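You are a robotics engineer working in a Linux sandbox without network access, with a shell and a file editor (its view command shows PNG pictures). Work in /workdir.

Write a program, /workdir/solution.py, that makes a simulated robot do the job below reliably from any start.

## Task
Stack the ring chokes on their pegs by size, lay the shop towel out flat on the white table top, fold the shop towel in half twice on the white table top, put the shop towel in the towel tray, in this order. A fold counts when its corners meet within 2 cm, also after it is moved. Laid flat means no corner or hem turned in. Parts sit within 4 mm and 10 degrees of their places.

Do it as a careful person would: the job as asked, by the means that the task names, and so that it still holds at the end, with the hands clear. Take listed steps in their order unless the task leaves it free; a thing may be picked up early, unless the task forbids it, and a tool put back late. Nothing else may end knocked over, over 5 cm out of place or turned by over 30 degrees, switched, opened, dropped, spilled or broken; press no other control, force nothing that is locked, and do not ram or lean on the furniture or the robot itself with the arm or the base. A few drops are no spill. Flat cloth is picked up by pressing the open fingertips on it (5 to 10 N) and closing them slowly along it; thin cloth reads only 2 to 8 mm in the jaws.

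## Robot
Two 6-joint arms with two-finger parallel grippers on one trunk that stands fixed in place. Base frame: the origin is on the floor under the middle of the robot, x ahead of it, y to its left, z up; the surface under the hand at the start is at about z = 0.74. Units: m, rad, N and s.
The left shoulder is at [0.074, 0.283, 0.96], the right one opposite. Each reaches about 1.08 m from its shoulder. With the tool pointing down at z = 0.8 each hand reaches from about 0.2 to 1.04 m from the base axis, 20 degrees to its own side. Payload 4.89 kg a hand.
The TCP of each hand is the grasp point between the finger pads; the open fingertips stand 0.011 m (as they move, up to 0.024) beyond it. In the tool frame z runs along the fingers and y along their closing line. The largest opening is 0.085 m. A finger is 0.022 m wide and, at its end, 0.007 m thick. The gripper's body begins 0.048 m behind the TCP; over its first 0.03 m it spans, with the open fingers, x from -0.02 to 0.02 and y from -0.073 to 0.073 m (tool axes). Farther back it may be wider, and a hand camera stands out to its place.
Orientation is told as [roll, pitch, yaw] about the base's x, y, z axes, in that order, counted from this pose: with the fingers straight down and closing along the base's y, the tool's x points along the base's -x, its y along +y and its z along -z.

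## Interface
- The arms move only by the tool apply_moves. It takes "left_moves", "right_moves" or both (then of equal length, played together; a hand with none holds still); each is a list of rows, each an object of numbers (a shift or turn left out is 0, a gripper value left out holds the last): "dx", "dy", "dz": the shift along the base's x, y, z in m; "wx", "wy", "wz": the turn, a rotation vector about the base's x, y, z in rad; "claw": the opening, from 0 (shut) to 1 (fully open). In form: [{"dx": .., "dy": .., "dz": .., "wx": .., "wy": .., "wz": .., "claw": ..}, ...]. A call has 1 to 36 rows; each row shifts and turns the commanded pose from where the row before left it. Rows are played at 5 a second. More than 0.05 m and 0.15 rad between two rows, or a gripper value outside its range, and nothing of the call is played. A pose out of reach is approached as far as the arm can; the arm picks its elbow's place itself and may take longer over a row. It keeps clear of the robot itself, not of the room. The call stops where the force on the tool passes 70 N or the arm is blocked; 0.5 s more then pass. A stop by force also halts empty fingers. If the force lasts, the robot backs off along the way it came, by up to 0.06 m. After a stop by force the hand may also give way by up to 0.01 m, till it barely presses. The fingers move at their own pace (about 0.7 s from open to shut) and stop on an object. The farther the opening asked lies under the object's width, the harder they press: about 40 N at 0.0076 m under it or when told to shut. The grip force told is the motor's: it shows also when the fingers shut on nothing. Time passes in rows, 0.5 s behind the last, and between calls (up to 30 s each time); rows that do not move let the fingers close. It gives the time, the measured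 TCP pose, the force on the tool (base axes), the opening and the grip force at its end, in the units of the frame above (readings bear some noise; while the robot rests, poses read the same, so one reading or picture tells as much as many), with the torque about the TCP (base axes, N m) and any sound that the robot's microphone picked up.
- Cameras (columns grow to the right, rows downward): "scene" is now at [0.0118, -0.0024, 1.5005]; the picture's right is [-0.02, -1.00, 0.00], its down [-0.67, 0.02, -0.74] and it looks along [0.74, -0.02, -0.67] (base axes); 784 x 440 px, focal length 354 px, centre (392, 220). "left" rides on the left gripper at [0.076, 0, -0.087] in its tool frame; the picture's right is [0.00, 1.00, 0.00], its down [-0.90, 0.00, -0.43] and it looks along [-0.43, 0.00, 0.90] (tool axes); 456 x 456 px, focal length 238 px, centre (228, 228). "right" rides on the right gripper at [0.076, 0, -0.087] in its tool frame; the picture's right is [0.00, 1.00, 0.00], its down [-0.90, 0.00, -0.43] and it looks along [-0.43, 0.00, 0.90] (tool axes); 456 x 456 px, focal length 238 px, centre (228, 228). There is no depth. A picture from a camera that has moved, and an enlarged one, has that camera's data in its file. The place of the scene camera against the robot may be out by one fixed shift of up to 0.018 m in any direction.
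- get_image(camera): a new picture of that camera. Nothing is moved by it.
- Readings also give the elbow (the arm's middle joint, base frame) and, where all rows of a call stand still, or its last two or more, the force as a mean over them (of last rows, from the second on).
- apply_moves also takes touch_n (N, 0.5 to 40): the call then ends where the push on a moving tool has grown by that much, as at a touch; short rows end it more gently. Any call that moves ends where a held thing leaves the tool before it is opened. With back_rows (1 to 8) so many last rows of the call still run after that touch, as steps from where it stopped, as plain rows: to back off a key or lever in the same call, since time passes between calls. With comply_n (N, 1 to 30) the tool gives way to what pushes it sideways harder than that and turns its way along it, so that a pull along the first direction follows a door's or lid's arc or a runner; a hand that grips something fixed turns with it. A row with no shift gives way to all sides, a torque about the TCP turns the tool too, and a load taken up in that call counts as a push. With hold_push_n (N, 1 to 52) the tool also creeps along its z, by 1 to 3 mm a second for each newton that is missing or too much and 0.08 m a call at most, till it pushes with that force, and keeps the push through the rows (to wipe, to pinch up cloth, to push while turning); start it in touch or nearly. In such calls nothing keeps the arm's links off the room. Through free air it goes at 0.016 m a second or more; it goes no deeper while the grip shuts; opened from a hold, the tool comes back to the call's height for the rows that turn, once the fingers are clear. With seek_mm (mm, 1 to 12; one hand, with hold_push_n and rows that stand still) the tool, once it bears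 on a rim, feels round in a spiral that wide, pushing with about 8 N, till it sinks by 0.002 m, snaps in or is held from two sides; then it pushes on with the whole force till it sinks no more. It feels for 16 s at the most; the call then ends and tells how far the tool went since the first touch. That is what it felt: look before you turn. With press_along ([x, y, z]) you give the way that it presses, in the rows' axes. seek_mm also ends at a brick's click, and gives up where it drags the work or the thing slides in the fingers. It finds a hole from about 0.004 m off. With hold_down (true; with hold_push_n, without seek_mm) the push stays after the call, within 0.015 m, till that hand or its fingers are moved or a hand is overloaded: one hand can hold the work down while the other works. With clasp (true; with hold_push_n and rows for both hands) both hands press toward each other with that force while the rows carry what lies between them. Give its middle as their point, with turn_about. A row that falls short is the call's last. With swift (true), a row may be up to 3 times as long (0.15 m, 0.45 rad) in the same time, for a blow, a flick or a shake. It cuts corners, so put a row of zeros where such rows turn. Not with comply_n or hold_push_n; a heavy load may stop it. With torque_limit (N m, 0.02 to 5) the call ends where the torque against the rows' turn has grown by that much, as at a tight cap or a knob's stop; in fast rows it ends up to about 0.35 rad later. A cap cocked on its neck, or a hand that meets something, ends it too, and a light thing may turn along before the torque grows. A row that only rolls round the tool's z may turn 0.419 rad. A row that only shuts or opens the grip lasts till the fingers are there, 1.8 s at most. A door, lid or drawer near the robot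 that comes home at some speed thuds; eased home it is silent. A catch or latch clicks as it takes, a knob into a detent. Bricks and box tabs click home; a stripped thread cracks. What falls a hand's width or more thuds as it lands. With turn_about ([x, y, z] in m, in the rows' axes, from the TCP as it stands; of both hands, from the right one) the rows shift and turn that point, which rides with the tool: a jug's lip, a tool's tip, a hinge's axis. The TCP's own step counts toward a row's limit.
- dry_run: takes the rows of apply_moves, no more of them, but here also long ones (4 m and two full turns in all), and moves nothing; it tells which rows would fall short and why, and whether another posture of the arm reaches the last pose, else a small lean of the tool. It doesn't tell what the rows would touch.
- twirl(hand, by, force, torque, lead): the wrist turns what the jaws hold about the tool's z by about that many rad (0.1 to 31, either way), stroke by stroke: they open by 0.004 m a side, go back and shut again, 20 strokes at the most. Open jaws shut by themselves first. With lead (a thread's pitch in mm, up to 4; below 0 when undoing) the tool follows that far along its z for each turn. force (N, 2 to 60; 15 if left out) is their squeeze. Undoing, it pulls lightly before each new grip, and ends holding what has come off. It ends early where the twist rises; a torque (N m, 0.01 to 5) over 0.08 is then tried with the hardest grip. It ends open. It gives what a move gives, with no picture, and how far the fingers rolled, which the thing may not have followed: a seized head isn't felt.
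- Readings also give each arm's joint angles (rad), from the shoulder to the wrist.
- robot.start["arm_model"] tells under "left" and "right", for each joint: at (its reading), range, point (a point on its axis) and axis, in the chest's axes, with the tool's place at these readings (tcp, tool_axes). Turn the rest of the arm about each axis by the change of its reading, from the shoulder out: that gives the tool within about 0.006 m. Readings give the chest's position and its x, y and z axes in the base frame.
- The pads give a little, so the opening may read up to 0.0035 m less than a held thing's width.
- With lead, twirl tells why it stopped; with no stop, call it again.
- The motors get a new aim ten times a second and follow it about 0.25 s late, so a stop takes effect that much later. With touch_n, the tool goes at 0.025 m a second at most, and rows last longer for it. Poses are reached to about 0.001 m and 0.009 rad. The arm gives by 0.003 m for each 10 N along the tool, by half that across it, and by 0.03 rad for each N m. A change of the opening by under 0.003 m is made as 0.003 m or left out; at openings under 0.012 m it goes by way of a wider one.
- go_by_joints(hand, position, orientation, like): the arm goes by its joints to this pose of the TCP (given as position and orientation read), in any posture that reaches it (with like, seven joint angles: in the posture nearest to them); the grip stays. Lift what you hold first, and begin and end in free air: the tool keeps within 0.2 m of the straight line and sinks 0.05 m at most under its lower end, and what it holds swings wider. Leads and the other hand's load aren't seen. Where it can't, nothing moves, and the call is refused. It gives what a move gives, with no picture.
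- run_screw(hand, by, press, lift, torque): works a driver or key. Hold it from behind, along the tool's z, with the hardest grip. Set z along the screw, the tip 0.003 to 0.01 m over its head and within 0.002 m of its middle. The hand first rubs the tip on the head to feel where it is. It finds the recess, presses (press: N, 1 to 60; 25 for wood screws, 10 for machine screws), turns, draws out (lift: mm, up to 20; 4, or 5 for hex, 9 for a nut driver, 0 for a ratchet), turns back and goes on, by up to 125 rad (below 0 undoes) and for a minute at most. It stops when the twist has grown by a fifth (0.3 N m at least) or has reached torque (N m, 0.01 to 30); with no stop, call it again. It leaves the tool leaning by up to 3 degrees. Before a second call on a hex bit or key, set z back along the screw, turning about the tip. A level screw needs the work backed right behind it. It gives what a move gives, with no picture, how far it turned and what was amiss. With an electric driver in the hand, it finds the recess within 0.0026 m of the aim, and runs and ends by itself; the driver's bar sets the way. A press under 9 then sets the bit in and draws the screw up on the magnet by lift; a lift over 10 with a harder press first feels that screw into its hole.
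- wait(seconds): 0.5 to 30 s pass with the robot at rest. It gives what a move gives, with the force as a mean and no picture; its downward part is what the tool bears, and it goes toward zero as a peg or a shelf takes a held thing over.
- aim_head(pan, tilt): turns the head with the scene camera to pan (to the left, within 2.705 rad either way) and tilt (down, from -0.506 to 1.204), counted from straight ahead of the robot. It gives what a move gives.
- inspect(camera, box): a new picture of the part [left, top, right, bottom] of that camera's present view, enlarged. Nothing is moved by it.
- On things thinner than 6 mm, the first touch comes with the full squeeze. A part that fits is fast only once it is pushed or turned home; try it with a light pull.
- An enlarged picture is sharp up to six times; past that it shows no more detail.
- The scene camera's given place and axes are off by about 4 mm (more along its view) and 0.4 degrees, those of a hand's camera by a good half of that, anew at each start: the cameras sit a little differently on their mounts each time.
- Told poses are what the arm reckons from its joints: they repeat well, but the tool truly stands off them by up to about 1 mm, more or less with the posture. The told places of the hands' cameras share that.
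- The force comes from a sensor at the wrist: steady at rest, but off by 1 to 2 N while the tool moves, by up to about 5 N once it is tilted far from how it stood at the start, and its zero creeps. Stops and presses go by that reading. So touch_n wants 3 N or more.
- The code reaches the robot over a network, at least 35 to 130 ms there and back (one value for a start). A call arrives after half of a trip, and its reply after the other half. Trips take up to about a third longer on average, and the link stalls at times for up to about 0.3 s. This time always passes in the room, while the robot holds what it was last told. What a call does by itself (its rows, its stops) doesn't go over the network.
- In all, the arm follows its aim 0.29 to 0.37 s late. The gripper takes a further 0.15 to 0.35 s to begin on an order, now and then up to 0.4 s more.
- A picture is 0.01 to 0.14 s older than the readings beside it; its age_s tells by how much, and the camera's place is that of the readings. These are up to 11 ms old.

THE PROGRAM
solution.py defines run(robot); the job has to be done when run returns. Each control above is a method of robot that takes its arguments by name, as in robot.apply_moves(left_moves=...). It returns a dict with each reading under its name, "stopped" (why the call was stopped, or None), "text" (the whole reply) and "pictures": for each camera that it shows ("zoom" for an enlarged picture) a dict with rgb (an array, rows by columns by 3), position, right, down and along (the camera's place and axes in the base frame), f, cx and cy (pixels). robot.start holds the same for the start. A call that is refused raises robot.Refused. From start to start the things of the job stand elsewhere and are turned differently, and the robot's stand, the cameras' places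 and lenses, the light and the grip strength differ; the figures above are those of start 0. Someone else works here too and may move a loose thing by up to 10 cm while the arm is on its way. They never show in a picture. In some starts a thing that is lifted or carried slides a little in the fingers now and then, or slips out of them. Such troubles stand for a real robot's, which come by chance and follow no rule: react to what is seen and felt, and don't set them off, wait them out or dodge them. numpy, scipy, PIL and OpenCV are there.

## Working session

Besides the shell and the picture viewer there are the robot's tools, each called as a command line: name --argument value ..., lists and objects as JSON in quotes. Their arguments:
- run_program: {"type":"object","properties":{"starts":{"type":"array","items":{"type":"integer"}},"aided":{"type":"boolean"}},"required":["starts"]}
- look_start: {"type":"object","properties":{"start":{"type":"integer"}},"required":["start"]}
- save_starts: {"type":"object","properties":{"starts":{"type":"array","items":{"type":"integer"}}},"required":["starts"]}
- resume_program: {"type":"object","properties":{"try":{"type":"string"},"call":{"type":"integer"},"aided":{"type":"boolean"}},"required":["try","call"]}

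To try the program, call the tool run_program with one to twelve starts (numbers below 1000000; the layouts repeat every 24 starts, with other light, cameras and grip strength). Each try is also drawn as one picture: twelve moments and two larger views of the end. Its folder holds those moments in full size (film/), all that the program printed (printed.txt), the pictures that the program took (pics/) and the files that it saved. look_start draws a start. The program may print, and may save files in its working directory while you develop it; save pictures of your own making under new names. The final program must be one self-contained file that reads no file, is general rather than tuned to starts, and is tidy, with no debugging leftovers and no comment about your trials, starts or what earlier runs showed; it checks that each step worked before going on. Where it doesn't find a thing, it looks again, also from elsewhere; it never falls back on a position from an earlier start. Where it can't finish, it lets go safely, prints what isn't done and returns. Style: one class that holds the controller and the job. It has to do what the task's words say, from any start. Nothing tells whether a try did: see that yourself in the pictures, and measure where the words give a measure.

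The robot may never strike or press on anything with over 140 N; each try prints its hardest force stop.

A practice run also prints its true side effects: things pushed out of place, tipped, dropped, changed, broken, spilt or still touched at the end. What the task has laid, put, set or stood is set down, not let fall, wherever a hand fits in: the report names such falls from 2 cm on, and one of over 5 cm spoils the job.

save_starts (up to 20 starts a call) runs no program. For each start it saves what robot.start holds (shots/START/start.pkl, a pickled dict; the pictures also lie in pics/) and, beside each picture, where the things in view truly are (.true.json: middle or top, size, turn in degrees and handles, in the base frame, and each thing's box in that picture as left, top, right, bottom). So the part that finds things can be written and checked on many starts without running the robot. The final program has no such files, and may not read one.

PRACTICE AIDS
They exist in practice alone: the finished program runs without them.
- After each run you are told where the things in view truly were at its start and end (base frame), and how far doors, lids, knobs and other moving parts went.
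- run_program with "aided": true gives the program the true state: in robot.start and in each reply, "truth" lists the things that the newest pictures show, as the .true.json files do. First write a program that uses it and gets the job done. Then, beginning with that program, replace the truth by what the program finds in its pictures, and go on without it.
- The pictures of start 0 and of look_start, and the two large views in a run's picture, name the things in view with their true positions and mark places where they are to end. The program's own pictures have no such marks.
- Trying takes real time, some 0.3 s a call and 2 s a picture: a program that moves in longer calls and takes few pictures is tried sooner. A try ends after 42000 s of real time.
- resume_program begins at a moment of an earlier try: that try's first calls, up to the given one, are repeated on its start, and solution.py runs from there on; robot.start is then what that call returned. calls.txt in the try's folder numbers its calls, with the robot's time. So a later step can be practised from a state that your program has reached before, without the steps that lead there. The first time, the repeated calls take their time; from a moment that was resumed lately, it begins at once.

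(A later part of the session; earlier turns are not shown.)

```bash
cd /workdir; ls; ls dev; cat dev/mk.sh; cat dev/variant.json; md5sum solution.py dev/final_r38.py
```

```text
__pycache__
dev
pics
runs
shots
solution.py
start0
base.py
bow.py
c1.py
c2.py
c3.py
c4.py
c5.py
cat.py
col.py
crop.py
e1.py
e2.py
e3.py
e4.py
ed.py
f1.py
f2.py
f3.py
f4.py
final_r31.py
final_r38.py
g1.py
g2.py
g3.py
g4.py
g5.py
g6.py
g7.py
g8.py
g9.py
gaps.py
h1.py
h2.py
h3.py
h4.py
h5.py
hc.py
ik.py
kin.py
lp.py
m0.png
m1.png
m_all.py
m_rings.py
mk.sh
mock.py
mont.py
off.py
old_head_r27.py
old_head_r30.py
old_head_r31.py
old_main_r27.py
old_rings_r25.py
old_rings_r27.py
old_rings_r31.py
old_towel_pinch.py
old_towel_q1.py
old_towel_q2.py
old_towel_q3.py
old_towel_q4.py
old_towel_q5.py
old_towel_q6.py
old_towel_q7.py
old_towel_r31.py
ov.py
p_core.py
p_dev.py
p_head.py
p_main.py
p_rings.py
p_towel.py
pic311.json
pic311.png
rel.py
sc.py
seq.py
sk.py
st.py
stages.py
state_227.pkl
sum1.py
t1.py
t10.py
t11.py
t12.py
t13.py
t14.py
t15.py
t16.py
t17.py
t18.py
t19.py
t2.py
t20.py
t3.py
t4.py
t5.py
t6.py
t7.py
t8.py
t9.py
takes.py
top.py
tr.py
tv.py
v.png
v2.png
v26.py
v27.py
v33.py
v34.py
v35.py
v36.py
v37.py
variant.json
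x1.py
x10.py
x2.py
x3.py
x4.py
x5.py
x6.py
x7.py
x8.py
x9.py
x_base.py
x_base2.py
x_quick.py
#!/bin/bash
# mk.sh [extra.py] : dev build with logging ;  mk.sh final : stripped build
cd /workdir/dev
if [ "$1" = final ]; then
  cat p_head.py p_core.py p_rings.py p_towel.py p_main.py | grep -v '# DEV' > ../solution.py
else
  cat p_head.py p_core.py p_rings.py p_towel.py p_main.py p_dev.py "$@" > ../solution.py
fi
cd /tmp && python3 - <<'PY'
import ast, re, importlib.util
src = open('/workdir/solution.py').read()
spec = importlib.util.spec_from_file_location('s', '/workdir/solution.py'); m = importlib.util.module_from_spec(spec); spec.loader.exec_module(m)
attrs = set(re.findall(r'self\.(\w+)\(', src))
missing = [a for a in attrs if not hasattr(m.Job, a)]
assert not missing, missing
print('built', len(src.split('\n')), 'lines; all', len(attrs), 'called methods exist')
PY
{"n":227,"lift":[[["right"],[0,0,0.005]],[["right"],[0,0,0.005]],[["right"],[0,0,0.01]],[["right"],[0,0,0.01]],[["left"],[0,0,0.03]]]}
43814e64d536b840dc693b450953346e  solution.py
c6e0e6a116c4fe92e7963bdec3514858  dev/final_r38.py
```

```bash
cd /workdir; cat dev/x9.py; echo ------; cat dev/x10.py; echo ------; cat dev/p_towel.py
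```

```text
import json
def setup(robot, V):
    spy = Spy(robot); spy.start = pickle.load(open(f"/workdir/shots/{V['n']}/start.pkl", 'rb'))
    job = Job(spy); job.__dict__.update(pickle.load(open(f"/workdir/dev/state_{V['n']}.pkl", 'rb'))); job.P = V
    job.now = robot.start if 'left_position' in robot.start else robot.wait(seconds=0.5)
    job.edge = job.felt_edge = V.get('edge', 0.59); job.towel_spot = np.array(V.get('spot', (0.92, -0.07))); job.hem_end = 0; job.bow = 0.008
    job.tray = SimpleNamespace(corners=np.array([[.64, -.40], [.95, -.40], [.95, -.67], [.64, -.67]]))
    return job
def layers(job):
    c = np.array(_tw(job)['own_corners']) * 1000; u = unit((c[2] - c[1])[:2]); v = np.array([u[1], -u[0]])
    return f"rel {np.round((c[[3, 0]] - c[[2, 1]])[:, :2] @ np.array([v, u]).T).ravel()} " + job.vs_towel()
def run(robot):
    V = json.load(open('/workdir/dev/variant.json')); job = setup(robot, V)
    exec(V.get('code', ''), globals())
    towel = job.see_towel(2); print('before', layers(job))
    job.turn_towel(towel, 3, V.get('depth', 0.035))
    job.see_towel(2); print('after', layers(job))
    builtins.print(open('log.txt').read())
------

def told_file(f):
    t = {k: np.array(v) if isinstance(v, list) else v for k, v in json.load(open(f[:-3] + 'json')).items()}; t['rgb'] = np.ascontiguousarray(cv2.imread(f)[..., ::-1]); return t
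def run(robot):
    V = json.load(open('/workdir/dev/variant.json')); job = setup(robot, V)
    print('resumed', job.state(HANDS), [np.round(job.force(h), 1) for h in HANDS], [np.round(job.tip(h), 4) for h in HANDS])
    if V.get('piece'):
        for h in HANDS: job.look(h, job.tip(h) + 0.06 * np.array([[1, 1, 1], [-1, -1, -0.5], [1, -1, -0.5], [-1, 1, 1]]))
        job.look_around('scene', (0.8, -0.08), 0.28, 0.76); print(layers(job))
    pic = job.develop('scene', told_file('/workdir/dev/pic311.png'))
    towel = job.towel_in(top_view(pic, (0.92, -0.07), 0.31, job.table_z + 0.004, 0.001))
    follow, play, travel = job.follow, job.play, job.travel
    def follow2(paths, **o):
        if 'hold_push_n' not in o: return
        job.follow, job.play, job.travel = follow, play, travel
        paths = {h: p + np.r_[(job.pose(h) - p[0])[:2], 0, 0, 0, 0] for h, p in paths.items()}
        o['hold_push_n'] = V.get('push', 5); n = len(paths['left']); k = V.get('piece', n)
        for a in range(0, n, k):
            part = {h: p[a:a + k].copy() for h, p in paths.items()}
            for h in part: part[h][:, 2] = job.pose(h)[2]
            r = follow(part, **(o | V.get('opts', {})))
            if k < n:
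                for h in HANDS: job.look(h, job.tip(h) + 0.06 * np.array([[1, 1, 1], [-1, -1, -0.5], [1, -1, -0.5], [-1, 1, 1]]))
                job.look_around('scene', (0.8, -0.08), 0.28, 0.76)
            print(a, job.state(HANDS), [np.round(job.force(h), 1).tolist() for h in HANDS], layers(job) if k < n else '')
        if 'lift' in V:
            def snap(tag):
                for h in HANDS: job.look(h, job.tip(h) + 0.05 * np.array([[1, 1, 1], [-1, -1, -0.5], [1, -1, -0.5], [-1, 1, 1]]))
                job.look_around('scene', (0.92, -0.08), 0.12, 0.76); print(tag, job.state(HANDS), [np.round(job.force(h), 1).tolist() for h in HANDS], layers(job))
            for hands, shift in V['lift']:
                job.move({h: [job.shifted(h, shift)] for h in hands}, step=0.005); snap(str((hands, shift)))
        return r
    job.follow = follow2; job.play = job.travel = lambda *a, **k: None
    job.turn_towel(towel, 3, 0.035)
    job.see_towel(2); print('after', layers(job))
    builtins.print(open('log.txt').read())
------

    # ---------------------------------------------------------------- seeing the towel

    @staticmethod
    def towel_in(view):
        """The towel in a top view, with its corners: near left, near right, far right, far left."""
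        mask = cloth_mask(view)
        if not mask.any():
            return None
        outline = outline_of(view, mask)
        box = cv2.boxPoints(cv2.minAreaRect(outline.astype(np.float32)))
        angle = (bearing(box[1] - box[0]) + np.pi / 4) % (np.pi / 2) - np.pi / 4
        indices = [int((outline @ heading(angle + np.pi * (3 + 2 * k) / 4)).argmax()) for k in range(4)]
        corners = outline[indices]
        return SimpleNamespace(view=view, mask=mask, outline=outline, indices=indices, corners=corners,
                               sides=np.linalg.norm(np.roll(corners, -1, axis=0) - corners, axis=1),
                               area=mask.sum() * view.cell ** 2, middle=view.xy[mask].mean(axis=0))

    def see_towel(self, layers=1):
        """Look at the towel where it last lay; look over the whole table if it isn't all there."""
        for _ in range(3):
            if self.towel_spot is not None:
                pic = self.look_around("scene", self.towel_spot, 0.31)
                towel = self.towel_in(top_view(pic, self.towel_spot, 0.31, self.table_z + LAYER * min(layers, 3), 0.001))
                if towel and np.abs(towel.outline - self.towel_spot).max() < 0.3:
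                    self.towel_spot = towel.middle
                    return towel
            middle, half = self.table.mean(axis=0), np.ptp(self.table, axis=0) / 2 + 0.05
            towel = self.towel_in(top_view(self.look_around("scene", middle, half), middle, half, self.table_z, 0.002))
            self.towel_spot = (towel.outline.min(axis=0) + towel.outline.max(axis=0)) / 2 if towel else None
        raise RuntimeError("the shop towel was not found")

    @staticmethod
    def shape_errors(towel, length, width):
        """How far an outline is from a rectangle: in its sides, at its corners and along its hems."""
        hull = cv2.convexHull(towel.outline.astype(np.float32))
        return SimpleNamespace(
            sides=towel.sides - (width, length, width, length), area=towel.area / (length * width),
            tips=np.array([missing_tip(towel.outline, index) for index in towel.indices]),
            dent=max(cv2.pointPolygonTest(hull, tuple(map(float, point)), True) for point in towel.outline[::5]))

    def lies_flat(self, towel):
        errors = self.shape_errors(towel, TOWEL_LENGTH, TOWEL_WIDTH)
        print("  shape", np.round(errors.sides * 1000), round(errors.area, 3), np.round(errors.tips * 1000), round(errors.dent * 1000), self.vs_towel(towel))  # DEV
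        return (-0.014 < errors.sides.min() and errors.sides.max() < 0.025 and errors.area > 0.97
                and errors.tips.max() < 0.01 and errors.dent < 0.025)

    def lies_folded(self, towel, length, width):
        errors = self.shape_errors(towel, length, width)
        print("  folded", np.round(errors.sides * 1000), round(errors.area, 3), np.round(errors.tips * 1000), round(errors.dent * 1000), self.state([]), self.vs_towel())  # DEV
        return -0.03 < errors.sides.min() and errors.sides.max() < 0.05 and 0.9 < errors.area < 1.35

    def see_tray(self):
        """The tray's middle, the way of its long side and its half sizes."""
        middle, half = self.table.mean(axis=0), np.ptp(self.table, axis=0) / 2
        for _ in range(2):
            pic = self.look_around("scene", middle, half)
            foot, rim = (self.table_view(pic, middle, half, self.table_z + height, 0.002) for height in (0, TRAY_HEIGHT))
            parts = blobs(morph(is_blue(foot.colours) & is_blue(rim.colours), cv2.MORPH_CLOSE, 3), 500)
            if parts:
                box = cv2.boxPoints(cv2.minAreaRect(rim.xy[np.any(parts, axis=0)].astype(np.float32))).astype(float)
                short, long = sorted((box[1] - box[0], box[2] - box[1]), key=np.linalg.norm)
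                return SimpleNamespace(middle=box.mean(axis=0), along=unit(long) * np.sign(long[0]), corners=box,
                                       half=np.array([np.linalg.norm(long), np.linalg.norm(short)]) / 2)
            self.face_table()
        raise RuntimeError("the towel tray was not found")

    def see_workplace(self):
        """Find the tray and the table's near edge in front of the free room beside it."""
        self.park()
        self.tray = self.see_tray()
        middle, half = np.array([self.table[0, 0], self.lane(0.2)]), np.array([0.03, 0.3])
        view = top_view(self.look_around("scene", middle, half), middle, half, self.table_z, 0.0005)
        yellow = np.nanmedian(view.colours[..., 1], axis=1)
        self.edge = view.xy[np.flatnonzero(yellow > yellow.max() / 2)[-1], 0, 0] + view.cell / 2

    def feel_edge(self):
        """Touch the table's edge with a lower finger, beside the tray, where no cloth hangs."""
        y = self.tray.corners[:, 1].max()
        self.travel({"right": self.hem_pose("right", (self.edge - 0.012, y), -0.01)}, opening=HEM_OPENING, height=0.06)
        if not self.move({"right": [self.shifted("right", (0.025, 0, 0))]}, step=0.002, touch_n=3):
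            raise RuntimeError("the table's edge was not felt where it was seen")
        self.felt_edge = self.pose("right")[0] - self.hem_pose("right", (0, y), 0)[0] - PAD_GIVE
        print("  felt", round(self.felt_edge, 4), round(self.edge, 4), self.force("right"))  # DEV
        self.move({"right": [self.shifted("right", (-0.01, 0, 0))]}, rest=0)
        self.park()

    def lane(self, half_width):
        """Where, across the table, both hands best work on something so wide, clear of the peg board."""
        return min(0.0, self.board.middle[1] - self.board.half[1] - half_width - 0.035)

    # ---------------------------------------------------------------- sliding cloth

    def reaching(self, hand, pose, direction=None):
        reached = self.within_reach(hand, pose, direction)
        if reached is None:
            raise RuntimeError(f"{np.round(pose[:3], 2)} is out of the {hand} hand's reach")
        return reached

    def drag(self, spots, pivot, stages):
        """Press fingertips on the towel and slide it so that a pivot passes (place, turn) stages.

        Two hands press with shut fingers; one hand alone spreads its fingers, to steer the cloth.
        The fingertips never pass the table's edge, where they would sink and catch on it.
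        """
        opening = 0 if len(spots) > 1 else FULL_OPENING
        places, turns = np.array([pivot] + [place for place, _ in stages]), [0] + [turn for _, turn in stages]
        rows = np.maximum(np.linalg.norm(np.diff(places, axis=0), axis=1) / 0.015, np.abs(np.diff(turns)) / 0.07)
        marks = np.r_[0, np.cumsum(np.ceil(rows + 1e-6))]
        steps = np.transpose([np.interp(np.arange(marks[-1] + 1), marks, part) for part in (*places.T, turns)])
        paths, bound = {}, (self.edge + 0.01 + opening / 2, -np.inf)
        for hand, spot in spots.items():
            yaw, lean = -SIDE[hand] * np.pi / 2 * (not opening) - turns[-1] / 2, (0, 0)
            tips = [(np.r_[np.maximum(step[:2] + turned(spot - pivot, step[2]), bound), self.table_z + 0.005], yaw + step[2])
                    for step in steps]
            for tip in tips:
                lean = self.reaching(hand, pose_at(*tip, lean))[4:]
            paths[hand] = np.array([pose_at(*tip, lean, tip_length(max(opening, 0.013))) for tip in tips])
        self.park([hand for hand in HANDS if hand not in spots])
        self.travel({hand: self.reaching(hand, path[0] + (0, 0, 0.03, 0, 0, 0)) for hand, path in paths.items()},
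                    opening=opening, height=0.07)
        self.follow({hand: path[:1] for hand, path in paths.items()}, step=0.01, rest=0)
        press = dict(hold_push_n=5, press_along=DOWN)
        self.play({hand: [{}] * 6 for hand in spots}, **press)
        print("  press", self.state(spots), [round(self.force(h)[2], 1) for h in spots])  # DEV
        for hand, path in paths.items():
            path[:, 2] = self.pose(hand)[2]
        self.follow(paths, rest=2, **press)
        print("  slid", self.state(spots), self.now["stopped"])  # DEV
        self.follow({hand: [self.reaching(hand, self.shifted(hand, (0, 0, 0.03)))] for hand in spots}, step=0.015, rest=0)
        self.park()

    def inside(self, towel, depth):
        """The points of the towel that lie on the table and at least so far within its outline."""
        depths = ndimage.distance_transform_edt(towel.mask) * towel.view.cell
        depths[towel.view.xy[..., 0] < self.edge + 0.012] = 0
        return towel.view.xy[depths > min(depth, depths.max() / 2)]

    @staticmethod
    def facing(towel, side):
        """The turn that brings a side (0 near, 1 right, 2 far, 3 left) round to face the robot."""
        way = towel.corners[side] - towel.corners[(side + 1) % 4]
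        return (np.pi / 2 - bearing(way) + np.pi + 0.8) % (2 * np.pi) - np.pi - 0.8

    def turn_towel(self, towel, side, depth):
        """Turn the towel's right (1) or left (3) side to the robot, with the hands pressed on opposite corners."""
        middle, turn = towel.corners.mean(axis=0), self.facing(towel, side)
        free = np.array([self.tray.corners[:, 1].max(), self.board.middle[1] - self.board.half[1]])
        radius = np.linalg.norm(towel.outline - middle, axis=1).max()
        room = np.array([self.edge + radius + 0.015, max(self.lane(radius - 0.025), free.mean())])
        after = np.array([turned(corner - middle, turn) for corner in towel.corners])
        goal = (self.edge - after[:, 0].min() + 0.015, self.lane(after[:, 1].max()) - 0.015)
        inner = self.inside(towel, depth)
        inner = inner[np.linalg.norm(inner - middle, axis=1) < np.ptp(free) / 2 - 0.035]
        corners = towel.corners[[0, 2] if side == 1 else [3, 1]]
        spots = {hand: nearest(inner, corner) for hand, corner in zip(HANDS, corners)}
        self.drag(spots, middle, [(room, 0), (room, 0.6 * turn), (goal, turn)])

    def draw_back(self, towel):
        """Pull an overhanging towel back on the table by its far side; pushed, cloth would only buckle."""
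        inner = self.inside(towel, 0.025)
        spots = {hand: nearest(inner, np.minimum(corner, (self.edge + 0.38, np.inf)))
                 for hand, corner in zip(HANDS, towel.corners[:1:-1])}
        shift = np.clip(self.edge + 0.015 - towel.outline[:, 0].min(), 0.015, 0.08)
        print("  draw back", round(shift, 3))  # DEV
        self.drag(spots, towel.middle, [(towel.middle + shift * AHEAD, 0)])

    def hem_spots(self, towel, layers):
        """Where the left and the right hand take the near hem.

        One crease stands up, so that its end seems farther; of two, the lower one ends short of the upper.
        """
        hem = np.roll(towel.outline, -towel.indices[0], axis=0)[:(towel.indices[1] - towel.indices[0]) % len(towel.outline)]
        way = unit(towel.corners[1] - towel.corners[0])
        spots = np.array([hem[np.argsort(np.abs(hem @ way - mark))[:12]].mean(axis=0)
                          for mark in towel.corners[:2] @ way + (MARGIN, -MARGIN)])
        spots[1 - self.hem_end, 0] -= 0.005 * (layers == 2)
        spots[self.hem_end, 0] += 0.004 * (layers == 4)
        return spots

    def bring_hem_over(self, layers, overhang):
< truncated lines 239-292 >
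...ks):
            return {hand: [self.hem_pose(hand, (self.felt_edge + x, y), height) for x, height in marks]
                    for hand, y in zip(HANDS, self.hem_spots(towel, layers)[:, 1] + insets)}

        (thinnest, thickest), overhang, insets = reading or HEM_READING[layers], OVERHANG[layers], np.zeros(2)
        for _ in range(5):
            towel = self.bring_hem_over(layers, overhang)
            self.travel({hand: path[0] for hand, path in poses((-0.04, -0.03)).items()}, opening=HEM_OPENING, height=0.06)
            if not self.move(poses((-0.005, -0.03), (-0.004, 0.005), (-0.002, 0.006)), step=0.008):
                self.shut_from_above()
                self.peek("take")  # DEV
                if all(thinnest < self.opening(hand) < thickest for hand in HANDS):
                    return towel
            overhang += 0.003 if min(map(self.opening, HANDS)) <= thinnest else -0.002
            insets -= [0.008 * SIDE[hand] * (thickest < self.opening(hand) < 0.02) for hand in HANDS]
            self.grip(HANDS, HEM_OPENING / 2)
            self.move({hand: [self.shifted(hand, (-0.04, 0, 0.01))] for hand in HANDS}, step=0.01, rest=0)
            self.park()
            self.draw_back(self.see_towel(layers))
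            thinnest, thickest = 0.9 * thinnest, 1.2 * thickest
        raise RuntimeError("the shop towel could not be taken by its hem")

    def lead(self, paths, step=0.03, rest=1):
        """Lead the fingertips through (spot, height, lean) marks; tells whether both hands still hold the cloth."""
        poses = {}
        for hand, marks in paths.items():
            yaw = -SIDE[hand] * np.pi / 2
            poses[hand] = np.array([self.reaching(hand, pose_at(np.r_[spot, self.table_z + height], yaw, (lean, 0)), AHEAD)
                                    for spot, height, lean in marks])
            poses[hand][:, 2] += FINGER * np.sin(poses[hand][:, 4])
        if self.follow(poses, step=step, rest=rest):
            raise RuntimeError("a hand was stopped while it carried the shop towel")
        return self.holds_cloth()

    def let_go(self, way=1):
        """Open the jaws away from the robot or towards it, so that the hem tips over that way."""
        opened, clear = {}, {}
        for hand in HANDS:
            pose, tip = self.pose(hand), self.tip(hand)
            tip = tip + HEM_OPENING / 2 * np.array([way * np.cos(pose[4]), 0, np.sin(pose[4])])
            opened[hand] = [self.reaching(hand, pose_at(tip, pose[3], pose[4:]), AHEAD)]
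            clear[hand] = [self.reaching(hand, opened[hand][0] + (way * 0.005, 0, 0.05, 0, 0, 0), AHEAD)]
        self.move(opened, step=0.0025, opening=HEM_OPENING, gradually=True)
        self.follow(clear, step=0.012, opening=HEM_OPENING, rest=0)
        self.park()

    # ---------------------------------------------------------------- laying the towel flat

    def span(self):
        return gap(self.tip("left")[:2], self.tip("right")[:2])

    @staticmethod
    def abreast(marks, y, span):
        """The paths of two hands that hold a hem across the table, from (x, height, lean) marks."""
        return {hand: [((x, y + side * span / 2), height, lean) for x, height, lean in marks] for hand, side in SIDE.items()}

    def raise_hem(self, slack):
        """Lift the held hem off the table's edge and bring the fingers upright."""
        marks = [(self.edge + 0.005, 0.025, 0.8), (self.edge + 0.03, 0.08, 0)]
        return self.lead(self.abreast(marks, (self.tip("left") + self.tip("right"))[1] / 2, self.span() - slack))

    def lay_back(self):
        """Lower a hem that one hand has lost, where it was taken."""
        print("  lay back", self.state(HANDS))  # DEV
        self.lead({hand: [((self.edge + 0.035, self.tip(hand)[1]), HOVER, 0.4)] for hand in HANDS})
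        self.let_go(-1)

    def draw_taut(self):
        """Part the hands till the hem between them is just taut; tells whether both still hold it."""
        def pull():
            self.play({hand: [{}] * 3 for hand in HANDS})
            return (self.force("right") - self.force("left")) @ across / 2

        def part(distance, **options):
            self.move({hand: [self.shifted(hand, side * distance / 2 * across)] for hand, side in SIDE.items()},
                      step=0.0025, rest=0, **options)

        across = np.r_[unit((self.tip("left") - self.tip("right"))[:2]), 0]
        slack = np.clip(pull(), -1, 1)
        for _ in range(6):
            part(TOWEL_LENGTH + 0.02 - self.span(), touch_n=3)
            tension = pull() - slack
            print("  taut", round(self.span(), 4), round(tension, 1), round(slack, 1))  # DEV
            if tension > 1.2 or not self.holds_cloth() or self.span() > TOWEL_LENGTH + 0.015:
                break
        part(-np.clip(0.006 * np.log(max(tension, 1.5) / 1.5), 0, 0.02))
        return self.holds_cloth()

    def spread_towel(self):
        """Hang the towel from its two near corners and trail it onto the table, away from the robot."""
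        self.take_hem(1, reading=(0.0003, 0.02))
        if not (self.raise_hem(0.005) and self.draw_taut()):
            return self.lay_back()
        span, y = self.span(), self.lane(self.span() / 2 + MARGIN)
        drop = (TOWEL_LENGTH if span < TOWEL_WIDTH else TOWEL_WIDTH) - BITE
        start, end = self.edge - 0.05, self.edge + drop + (0.004 if span < TOWEL_WIDTH else 0.04)
        self.lead(self.abreast([(self.edge + 0.04, drop + 0.04, 0), (start, drop + 0.04, 0)], y, span), step=0.04, rest=3)
        marks = [(start + part * drop, max(height * drop + 0.012, HOVER), 0) for part, height in TRAIL]
        self.lead(self.abreast(marks + [(end, HOVER, 0)], y, span))
        self.peek("laid")  # DEV
        self.let_go()

    def lay_flat(self):
        """Spread and turn the towel till it is seen to lie flat on the top, its long sides pointing away."""
        for _ in range(14):
            towel = self.see_towel()
            across, along = towel.sides[::2].mean(), towel.sides[1::2].mean()
            drawn_out = (towel.area > 0.8 * TOWEL_LENGTH * TOWEL_WIDTH and towel.outline[:, 0].min() > self.edge - 0.03
                         and along > (TOWEL_WIDTH if across > along else TOWEL_LENGTH) - 0.02)
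            if self.lies_flat(towel):
                if towel.outline[:, 0].min() > self.edge + 0.002:
                    return
                self.draw_back(towel)
            elif drawn_out and (across > along or across < TOWEL_WIDTH - 0.015):
                self.turn_towel(towel, 1, 0.025)
            else:
                self.spread_towel()
        raise RuntimeError("the shop towel could not be spread")

    # ---------------------------------------------------------------- folding

    def fold_ends(self, towel, layers, starts):
        """Where the hands let go of the near hem, so that it lands on the far one.

        The second fold is led along the first crease, which runs truer than the stacked hems;
        these droop over the table's edge and then seem to stand out farther than they do.
        Where the long hems bow, the crease needs another length of the way than the corners.
        """
        corners, hem = towel.corners, self.hem_spots(towel, layers) + (self.felt_edge - self.edge, 0)
        if layers == 1:
            way = unit(unit(corners[3] - corners[1]) + unit(corners[2] - corners[0]))
            middle = hem.mean(axis=0) @ way + (towel.sides[1::2].mean() + TOWEL_LENGTH) / 4
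            short, aside = LAST_PULL, 0
        else:
            onward = 1 - 2 * self.hem_end
            way = direction(stretch(towel.outline, towel.indices[1 - self.hem_end], 0.04 * onward, 0.31 * onward))
            near = max(hem[self.hem_end] @ way, starts[self.hem_end] @ way - BITE - 0.004)
            middle = (near + corners[3 - self.hem_end] @ way) / 2
            short = np.roll((-0.75 * self.bow, 2.3 * self.bow - 0.0075), self.hem_end)
            aside = onward * self.bow / 2
        return starts + np.outer(2 * (middle - starts @ way) - SPRING[layers] - short, way) + aside * left_of(way)

    def ways_to_go(self, flat, towel):
        """How much farther each hand has to draw the held hem, till a stripe lies as far from the far hem as from it.

        The towel's skew leaves its two sides a little apart in this; only what exceeds that is evened out.
        """
        view = top_view(self.look_around("scene", towel.middle, 0.31), towel.middle, 0.31, self.table_z + 2 * LAYER, 0.001)
        ways = []
        for line, (near, far) in zip(side_lines(flat.corners), side_lines(towel.corners)):
            from_hem = stripe_at(flat.view, *line, 0.3 * TOWEL_LENGTH)
            if np.isfinite(from_hem):
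                ways.append(stripe_at(view, far, near, from_hem + LAST_PULL) - from_hem - 0.004)
        print("  to go", np.round(np.array(ways) * 1000, 1), self.vs_towel())  # DEV
        if len(ways) < 2 or not np.ptp(ways) < 0.03:
            return np.full(2, LAST_PULL)
        return np.clip(ways - np.clip(ways - np.mean(ways), -0.003, 0.003), 0, 0.035)

    def fold(self, layers, flat=None):
        """Lay the near corners on the far ones, or back again if a hand loses its corner on the way."""
        towel = self.take_hem(layers)
        starts = np.array([self.tip(hand)[:2] for hand in HANDS])
        ends = self.fold_ends(towel, layers, starts)
        span, low = gap(*starts) + 0.004, HOVER + LAYER * layers
        starts, ends = (pair.mean(axis=0) + np.outer((0.5, -0.5), span * unit(pair[0] - pair[1])) for pair in (starts, ends))
        print("  plan", np.round(np.r_[ends.ravel(), towel.corners.ravel(), self.felt_edge - self.edge] * 1000))  # DEV
        paths = {hand: [(start + part * (end - start), max(rise * gap(start, end) / 2 + 0.012, low), lean)
                        for part, rise, lean in ARCH]
                 for hand, start, end in zip(HANDS, starts, ends)}
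        if not self.lead(paths):
            self.lead({hand: marks[:0:-1] for hand, marks in paths.items()})
            return self.lay_back()
        if flat:
            ends += np.outer(self.ways_to_go(flat, towel), unit((ends - starts).sum(axis=0)))
            self.lead({hand: [(end, low, 0)] for hand, end in zip(HANDS, ends)}, step=0.008)
        self.peek("over", True)  # DEV
        self.let_go()

    def fold_once(self):
        """Fold the flat towel. It is a little skew, so one side of its upper half falls short of the lower."""
        flat = self.see_towel()
        self.hem_end = int(gap(*flat.corners[::2]) > gap(*flat.corners[1::2]))
        waist = np.mean([stretch(flat.outline, flat.indices[k], 0.215, 0.245) for k in (1, 3)], axis=(0, 1))
        self.bow = np.clip((waist - flat.corners.mean(axis=0))[1] * (1 - 2 * self.hem_end), -0.01, 0.01)
        print("  bow", self.hem_end, round(self.bow * 1000, 1))  # DEV
        self.fold(1, flat)
        return self.lies_folded(self.see_towel(2), TOWEL_LENGTH / 2, TOWEL_WIDTH)

    def fold_again(self):
        """Turn the side that falls short to the robot and fold it across; the inner layer gains as it is folded."""
        self.turn_towel(self.see_towel(2), 3 - 2 * self.hem_end, 0.035)
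        for _ in range(3):
            if not self.lies_folded(self.see_towel(2), TOWEL_WIDTH, TOWEL_LENGTH / 2):
                break
            self.fold(2)
        return self.lies_folded(self.see_towel(4), TOWEL_WIDTH / 2, TOWEL_LENGTH / 2)

    # ---------------------------------------------------------------- filling the tray

    def slide_tray(self, y):
        """Push the tray across the table, with the right hand's spread fingers, till its middle is at y."""
        for _ in range(4):
            tray = self.see_tray()
            shift = y - tray.middle[1]
            print("  tray", np.round(np.r_[tray.middle, tray.half, bearing(tray.along)] * 1000), self.vs_tray())  # DEV
            if abs(shift) < 0.015:
                return tray
            way = np.sign(shift) * left_of(tray.along)
            touch = tray.middle - way * (tray.half[1] + 0.011)
            start, end, clear = (pose_at(np.r_[spot, self.table_z + 0.018], bearing(left_of(tray.along)), beyond=tip_length(FULL_OPENING))
                                 for spot in (touch - 0.015 * way, touch + (0, shift), touch + (0, shift) - 0.01 * way))
            self.travel({"right": start + (0, 0, 0.03, 0, 0, 0)}, opening=FULL_OPENING, height=0.07)
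            self.move({"right": [start, end, clear]}, step=0.012, rest=0)
            self.park()
        raise RuntimeError("the towel tray could not be slid to its place")

    def trail_into(self, tray):
        """Take the folded towel by its open side and trail it into the tray, towards the robot."""
        packet = self.take_hem(4)
        y, span = (self.tip("left") + self.tip("right"))[1] / 2, self.span() + 0.003
        drop, far = TOWEL_WIDTH / 2 - BITE - 0.005, tray.middle[0] + tray.half[0] - 0.035
        if not (self.raise_hem(-0.003) and self.lead(self.abreast([(self.edge + 0.1, drop + 0.075, 0)], y, span), rest=0)):
            self.lead(self.abreast([(self.edge + 0.03 + drop, drop, 0)], y, span))
            return self.lay_back()
        y += tray.middle[1] - (packet.outline[:, 1].min() + packet.outline[:, 1].max()) / 2
        self.lead(self.abreast([(far, drop + 0.07, 0.3)], y, span), step=0.02, rest=4)
        self.peek("hang")  # DEV
        marks = [(far - part * drop, max(height * drop + 0.002, HOVER), 0.3 + 0.45 * part) for part, height in TRAIL]
        self.lead(self.abreast(marks + [(far - drop - 0.02, HOVER, 0.75)], y, span), step=0.012)
        self.peek("in", True)  # DEV
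        self.let_go(-1)

    def lies_in_tray(self):
        packet, tray = self.see_towel(4), self.see_tray()
        spots = (packet.outline - tray.middle) @ np.transpose([tray.along, left_of(tray.along)])
        print("  within", np.round((np.abs(spots).max(axis=0) - tray.half) * 1000))  # DEV
        return (np.abs(spots) < tray.half + 0.015).all()

    def put_in_tray(self):
        """Both hands don't reach the tray where it stands, so it is slid near, filled and slid back."""
        self.tray = self.see_tray()
        try:
            for open_side in (2, 0, 0):
                packet = self.see_towel(4)
                if not self.lies_folded(packet, TOWEL_WIDTH / 2, TOWEL_LENGTH / 2):
                    break
                middle, turn = packet.corners.mean(axis=0), self.facing(packet, open_side)
                goal = np.array([self.edge + 0.11, self.lane(0) + 0.07])
                self.drag({"right": middle}, middle, [(middle, turn), (goal, turn)])
                self.trail_into(self.slide_tray(goal[1] - TOWEL_LENGTH / 4 - 0.04 - self.tray.half[1]))
                if self.lies_in_tray():
                    return self.lies_folded(self.see_towel(4), TOWEL_WIDTH / 2, TOWEL_LENGTH / 2)
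            return False
        finally:
            self.release()
            self.slide_tray(self.tray.middle[1])
```

```bash
cd /workdir; ls runs | tail -8; ls runs/043_start227/pics | tail -30; cat runs/043_start227/printed.txt | tail -20; cat dev/seq.py
```

```text
038_start232
038_start233
038_start234
038_start235
040_start227
041_start227
042_start227
043_start227
323_zoom.json
323_zoom.png
324_zoom.json
324_zoom.png
325_zoom.json
325_zoom.png
327_zoom.json
327_zoom.png
328_zoom.json
328_zoom.png
329_zoom.json
329_zoom.png
331_zoom.json
331_zoom.png
332_zoom.json
332_zoom.png
333_zoom.json
333_zoom.png
335_zoom.json
335_zoom.png
336_zoom.json
336_zoom.png
337_zoom.json
337_zoom.png
341_zoom.json
341_zoom.png
342_zoom.json
342_zoom.png
343_zoom.json
343_zoom.png
resumed t536 n0 l:w0.0 [994,75,744] lean0.30 r:w0.0 [854,-207,741] lean0.03 [array([-1.6, -0.5,  5.2]), array([-0.7,  0.1,  5.1])] [array([0.9938, 0.0749, 0.744 ]), array([ 0.8536, -0.2074,  0.7412])]
  press t536 n0 l:w0.0 [994,75,744] lean0.30 r:w0.0 [854,-207,741] lean0.03 [5.2, 5.1]
0 t544 n1 l:w0.0 [644,44,744] lean0.30 r:w0.0 [928,-95,741] lean0.02 [[1.4, -0.7, 4.2], [0.3, -1.8, 6.0]] 
(['right'], [0, 0, 0.005]) t545 n5 l:w0.0 [644,44,744] lean0.30 r:w0.0 [927,-94,744] lean0.02 [[1.0, 0.1, 6.4], [-0.2, -0.3, 0.2]] rel [ 1. -6. 13. -7.] open 0.52 maxgap 359 [[968,94,742],[961,81,741],[609,78,741],[615,79,743]]
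(['right'], [0, 0, 0.005]) t547 n9 l:w0.0 [644,44,744] lean0.30 r:w0.0 [928,-94,748] lean0.02 [[1.1, -0.1, 6.5], [-0.3, -0.4, 0.5]] rel [ 1. -6. 13. -7.] open 0.52 maxgap 359 [[968,94,742],[961,81,741],[609,78,741],[615,79,743]]
(['right'], [0, 0, 0.01]) t549 n13 l:w0.0 [644,44,744] lean0.30 r:w0.0 [927,-94,758] lean0.02 [[1.1, 0.1, 6.5], [-0.3, 0.0, -0.1]] rel [ 1. -6. 13. -7.] open 0.52 maxgap 359 [[968,94,742],[961,81,741],[609,78,741],[615,79,743]]
(['right'], [0, 0, 0.01]) t551 n17 l:w0.0 [644,44,744] lean0.30 r:w0.0 [927,-94,768] lean0.02 [[1.1, 0.1, 6.6], [-0.1, -0.3, 0.0]] rel [ 1. -6. 13. -7.] open 0.52 maxgap 359 [[968,94,742],[961,81,741],[609,78,741],[615,79,743]]
(['left'], [0, 0, 0.03]) t554 n21 l:w0.0 [645,44,772] lean0.30 r:w0.0 [927,-94,767] lean0.02 [[0.3, -1.0, -0.3], [-0.3, -0.3, -0.1]] rel [ -2. -11.  13.  -7.] open 0.51 maxgap 359 [[966,96,742],[959,83,741],[607,78,741],[618,76,753]]
  slid t554 n21 l:w0.0 [645,44,772] lean0.30 r:w0.0 [927,-94,767] lean0.02 None
after rel [ 3. -5. 18. -4.] open 0.52 maxgap 357 [[963,100,741],[959,82,741],[607,78,741],[612,81,742]]

# seq.py out run start first last H ncols : grid of zoom pictures
import sys,glob,cv2,numpy as np
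out,run,s=sys.argv[1:4]; F=sorted(glob.glob(f'runs/{run}_start{s}/pics/*zoom.png'))
I=[]
for p in sys.argv[4].split(','):
    if ':' in p: a,b=p.split(':'); I+=list(range(int(a),int(b) if b else len(F)))
    else: I.append(int(p))
H=int(sys.argv[5]); n=int(sys.argv[6]); W=int(H*1.3); T=[]
for i in I:
    if i>=len(F): continue
    im=cv2.imread(F[i]); h,w=im.shape[:2]
    if w>h*1.3: c=int((w-h*1.3)/2); im=im[:,c:w-c]
    k=H/h; im=cv2.resize(im,(min(W,int(im.shape[1]*k)),H),interpolation=cv2.INTER_AREA); im=np.clip(im*1.4,0,255).astype(np.uint8)
    im=np.pad(im,((0,0),(0,W-im.shape[1]),(0,0))); cv2.putText(im,f'{s}:{i}',(4,16),0,.5,(0,255,255),1); T.append(im)
while len(T)%n: T.append(np.zeros_like(T[0]))
cv2.imwrite(out,np.vstack([np.hstack(T[i:i+n]) for i in range(0,len(T),n)]))
```

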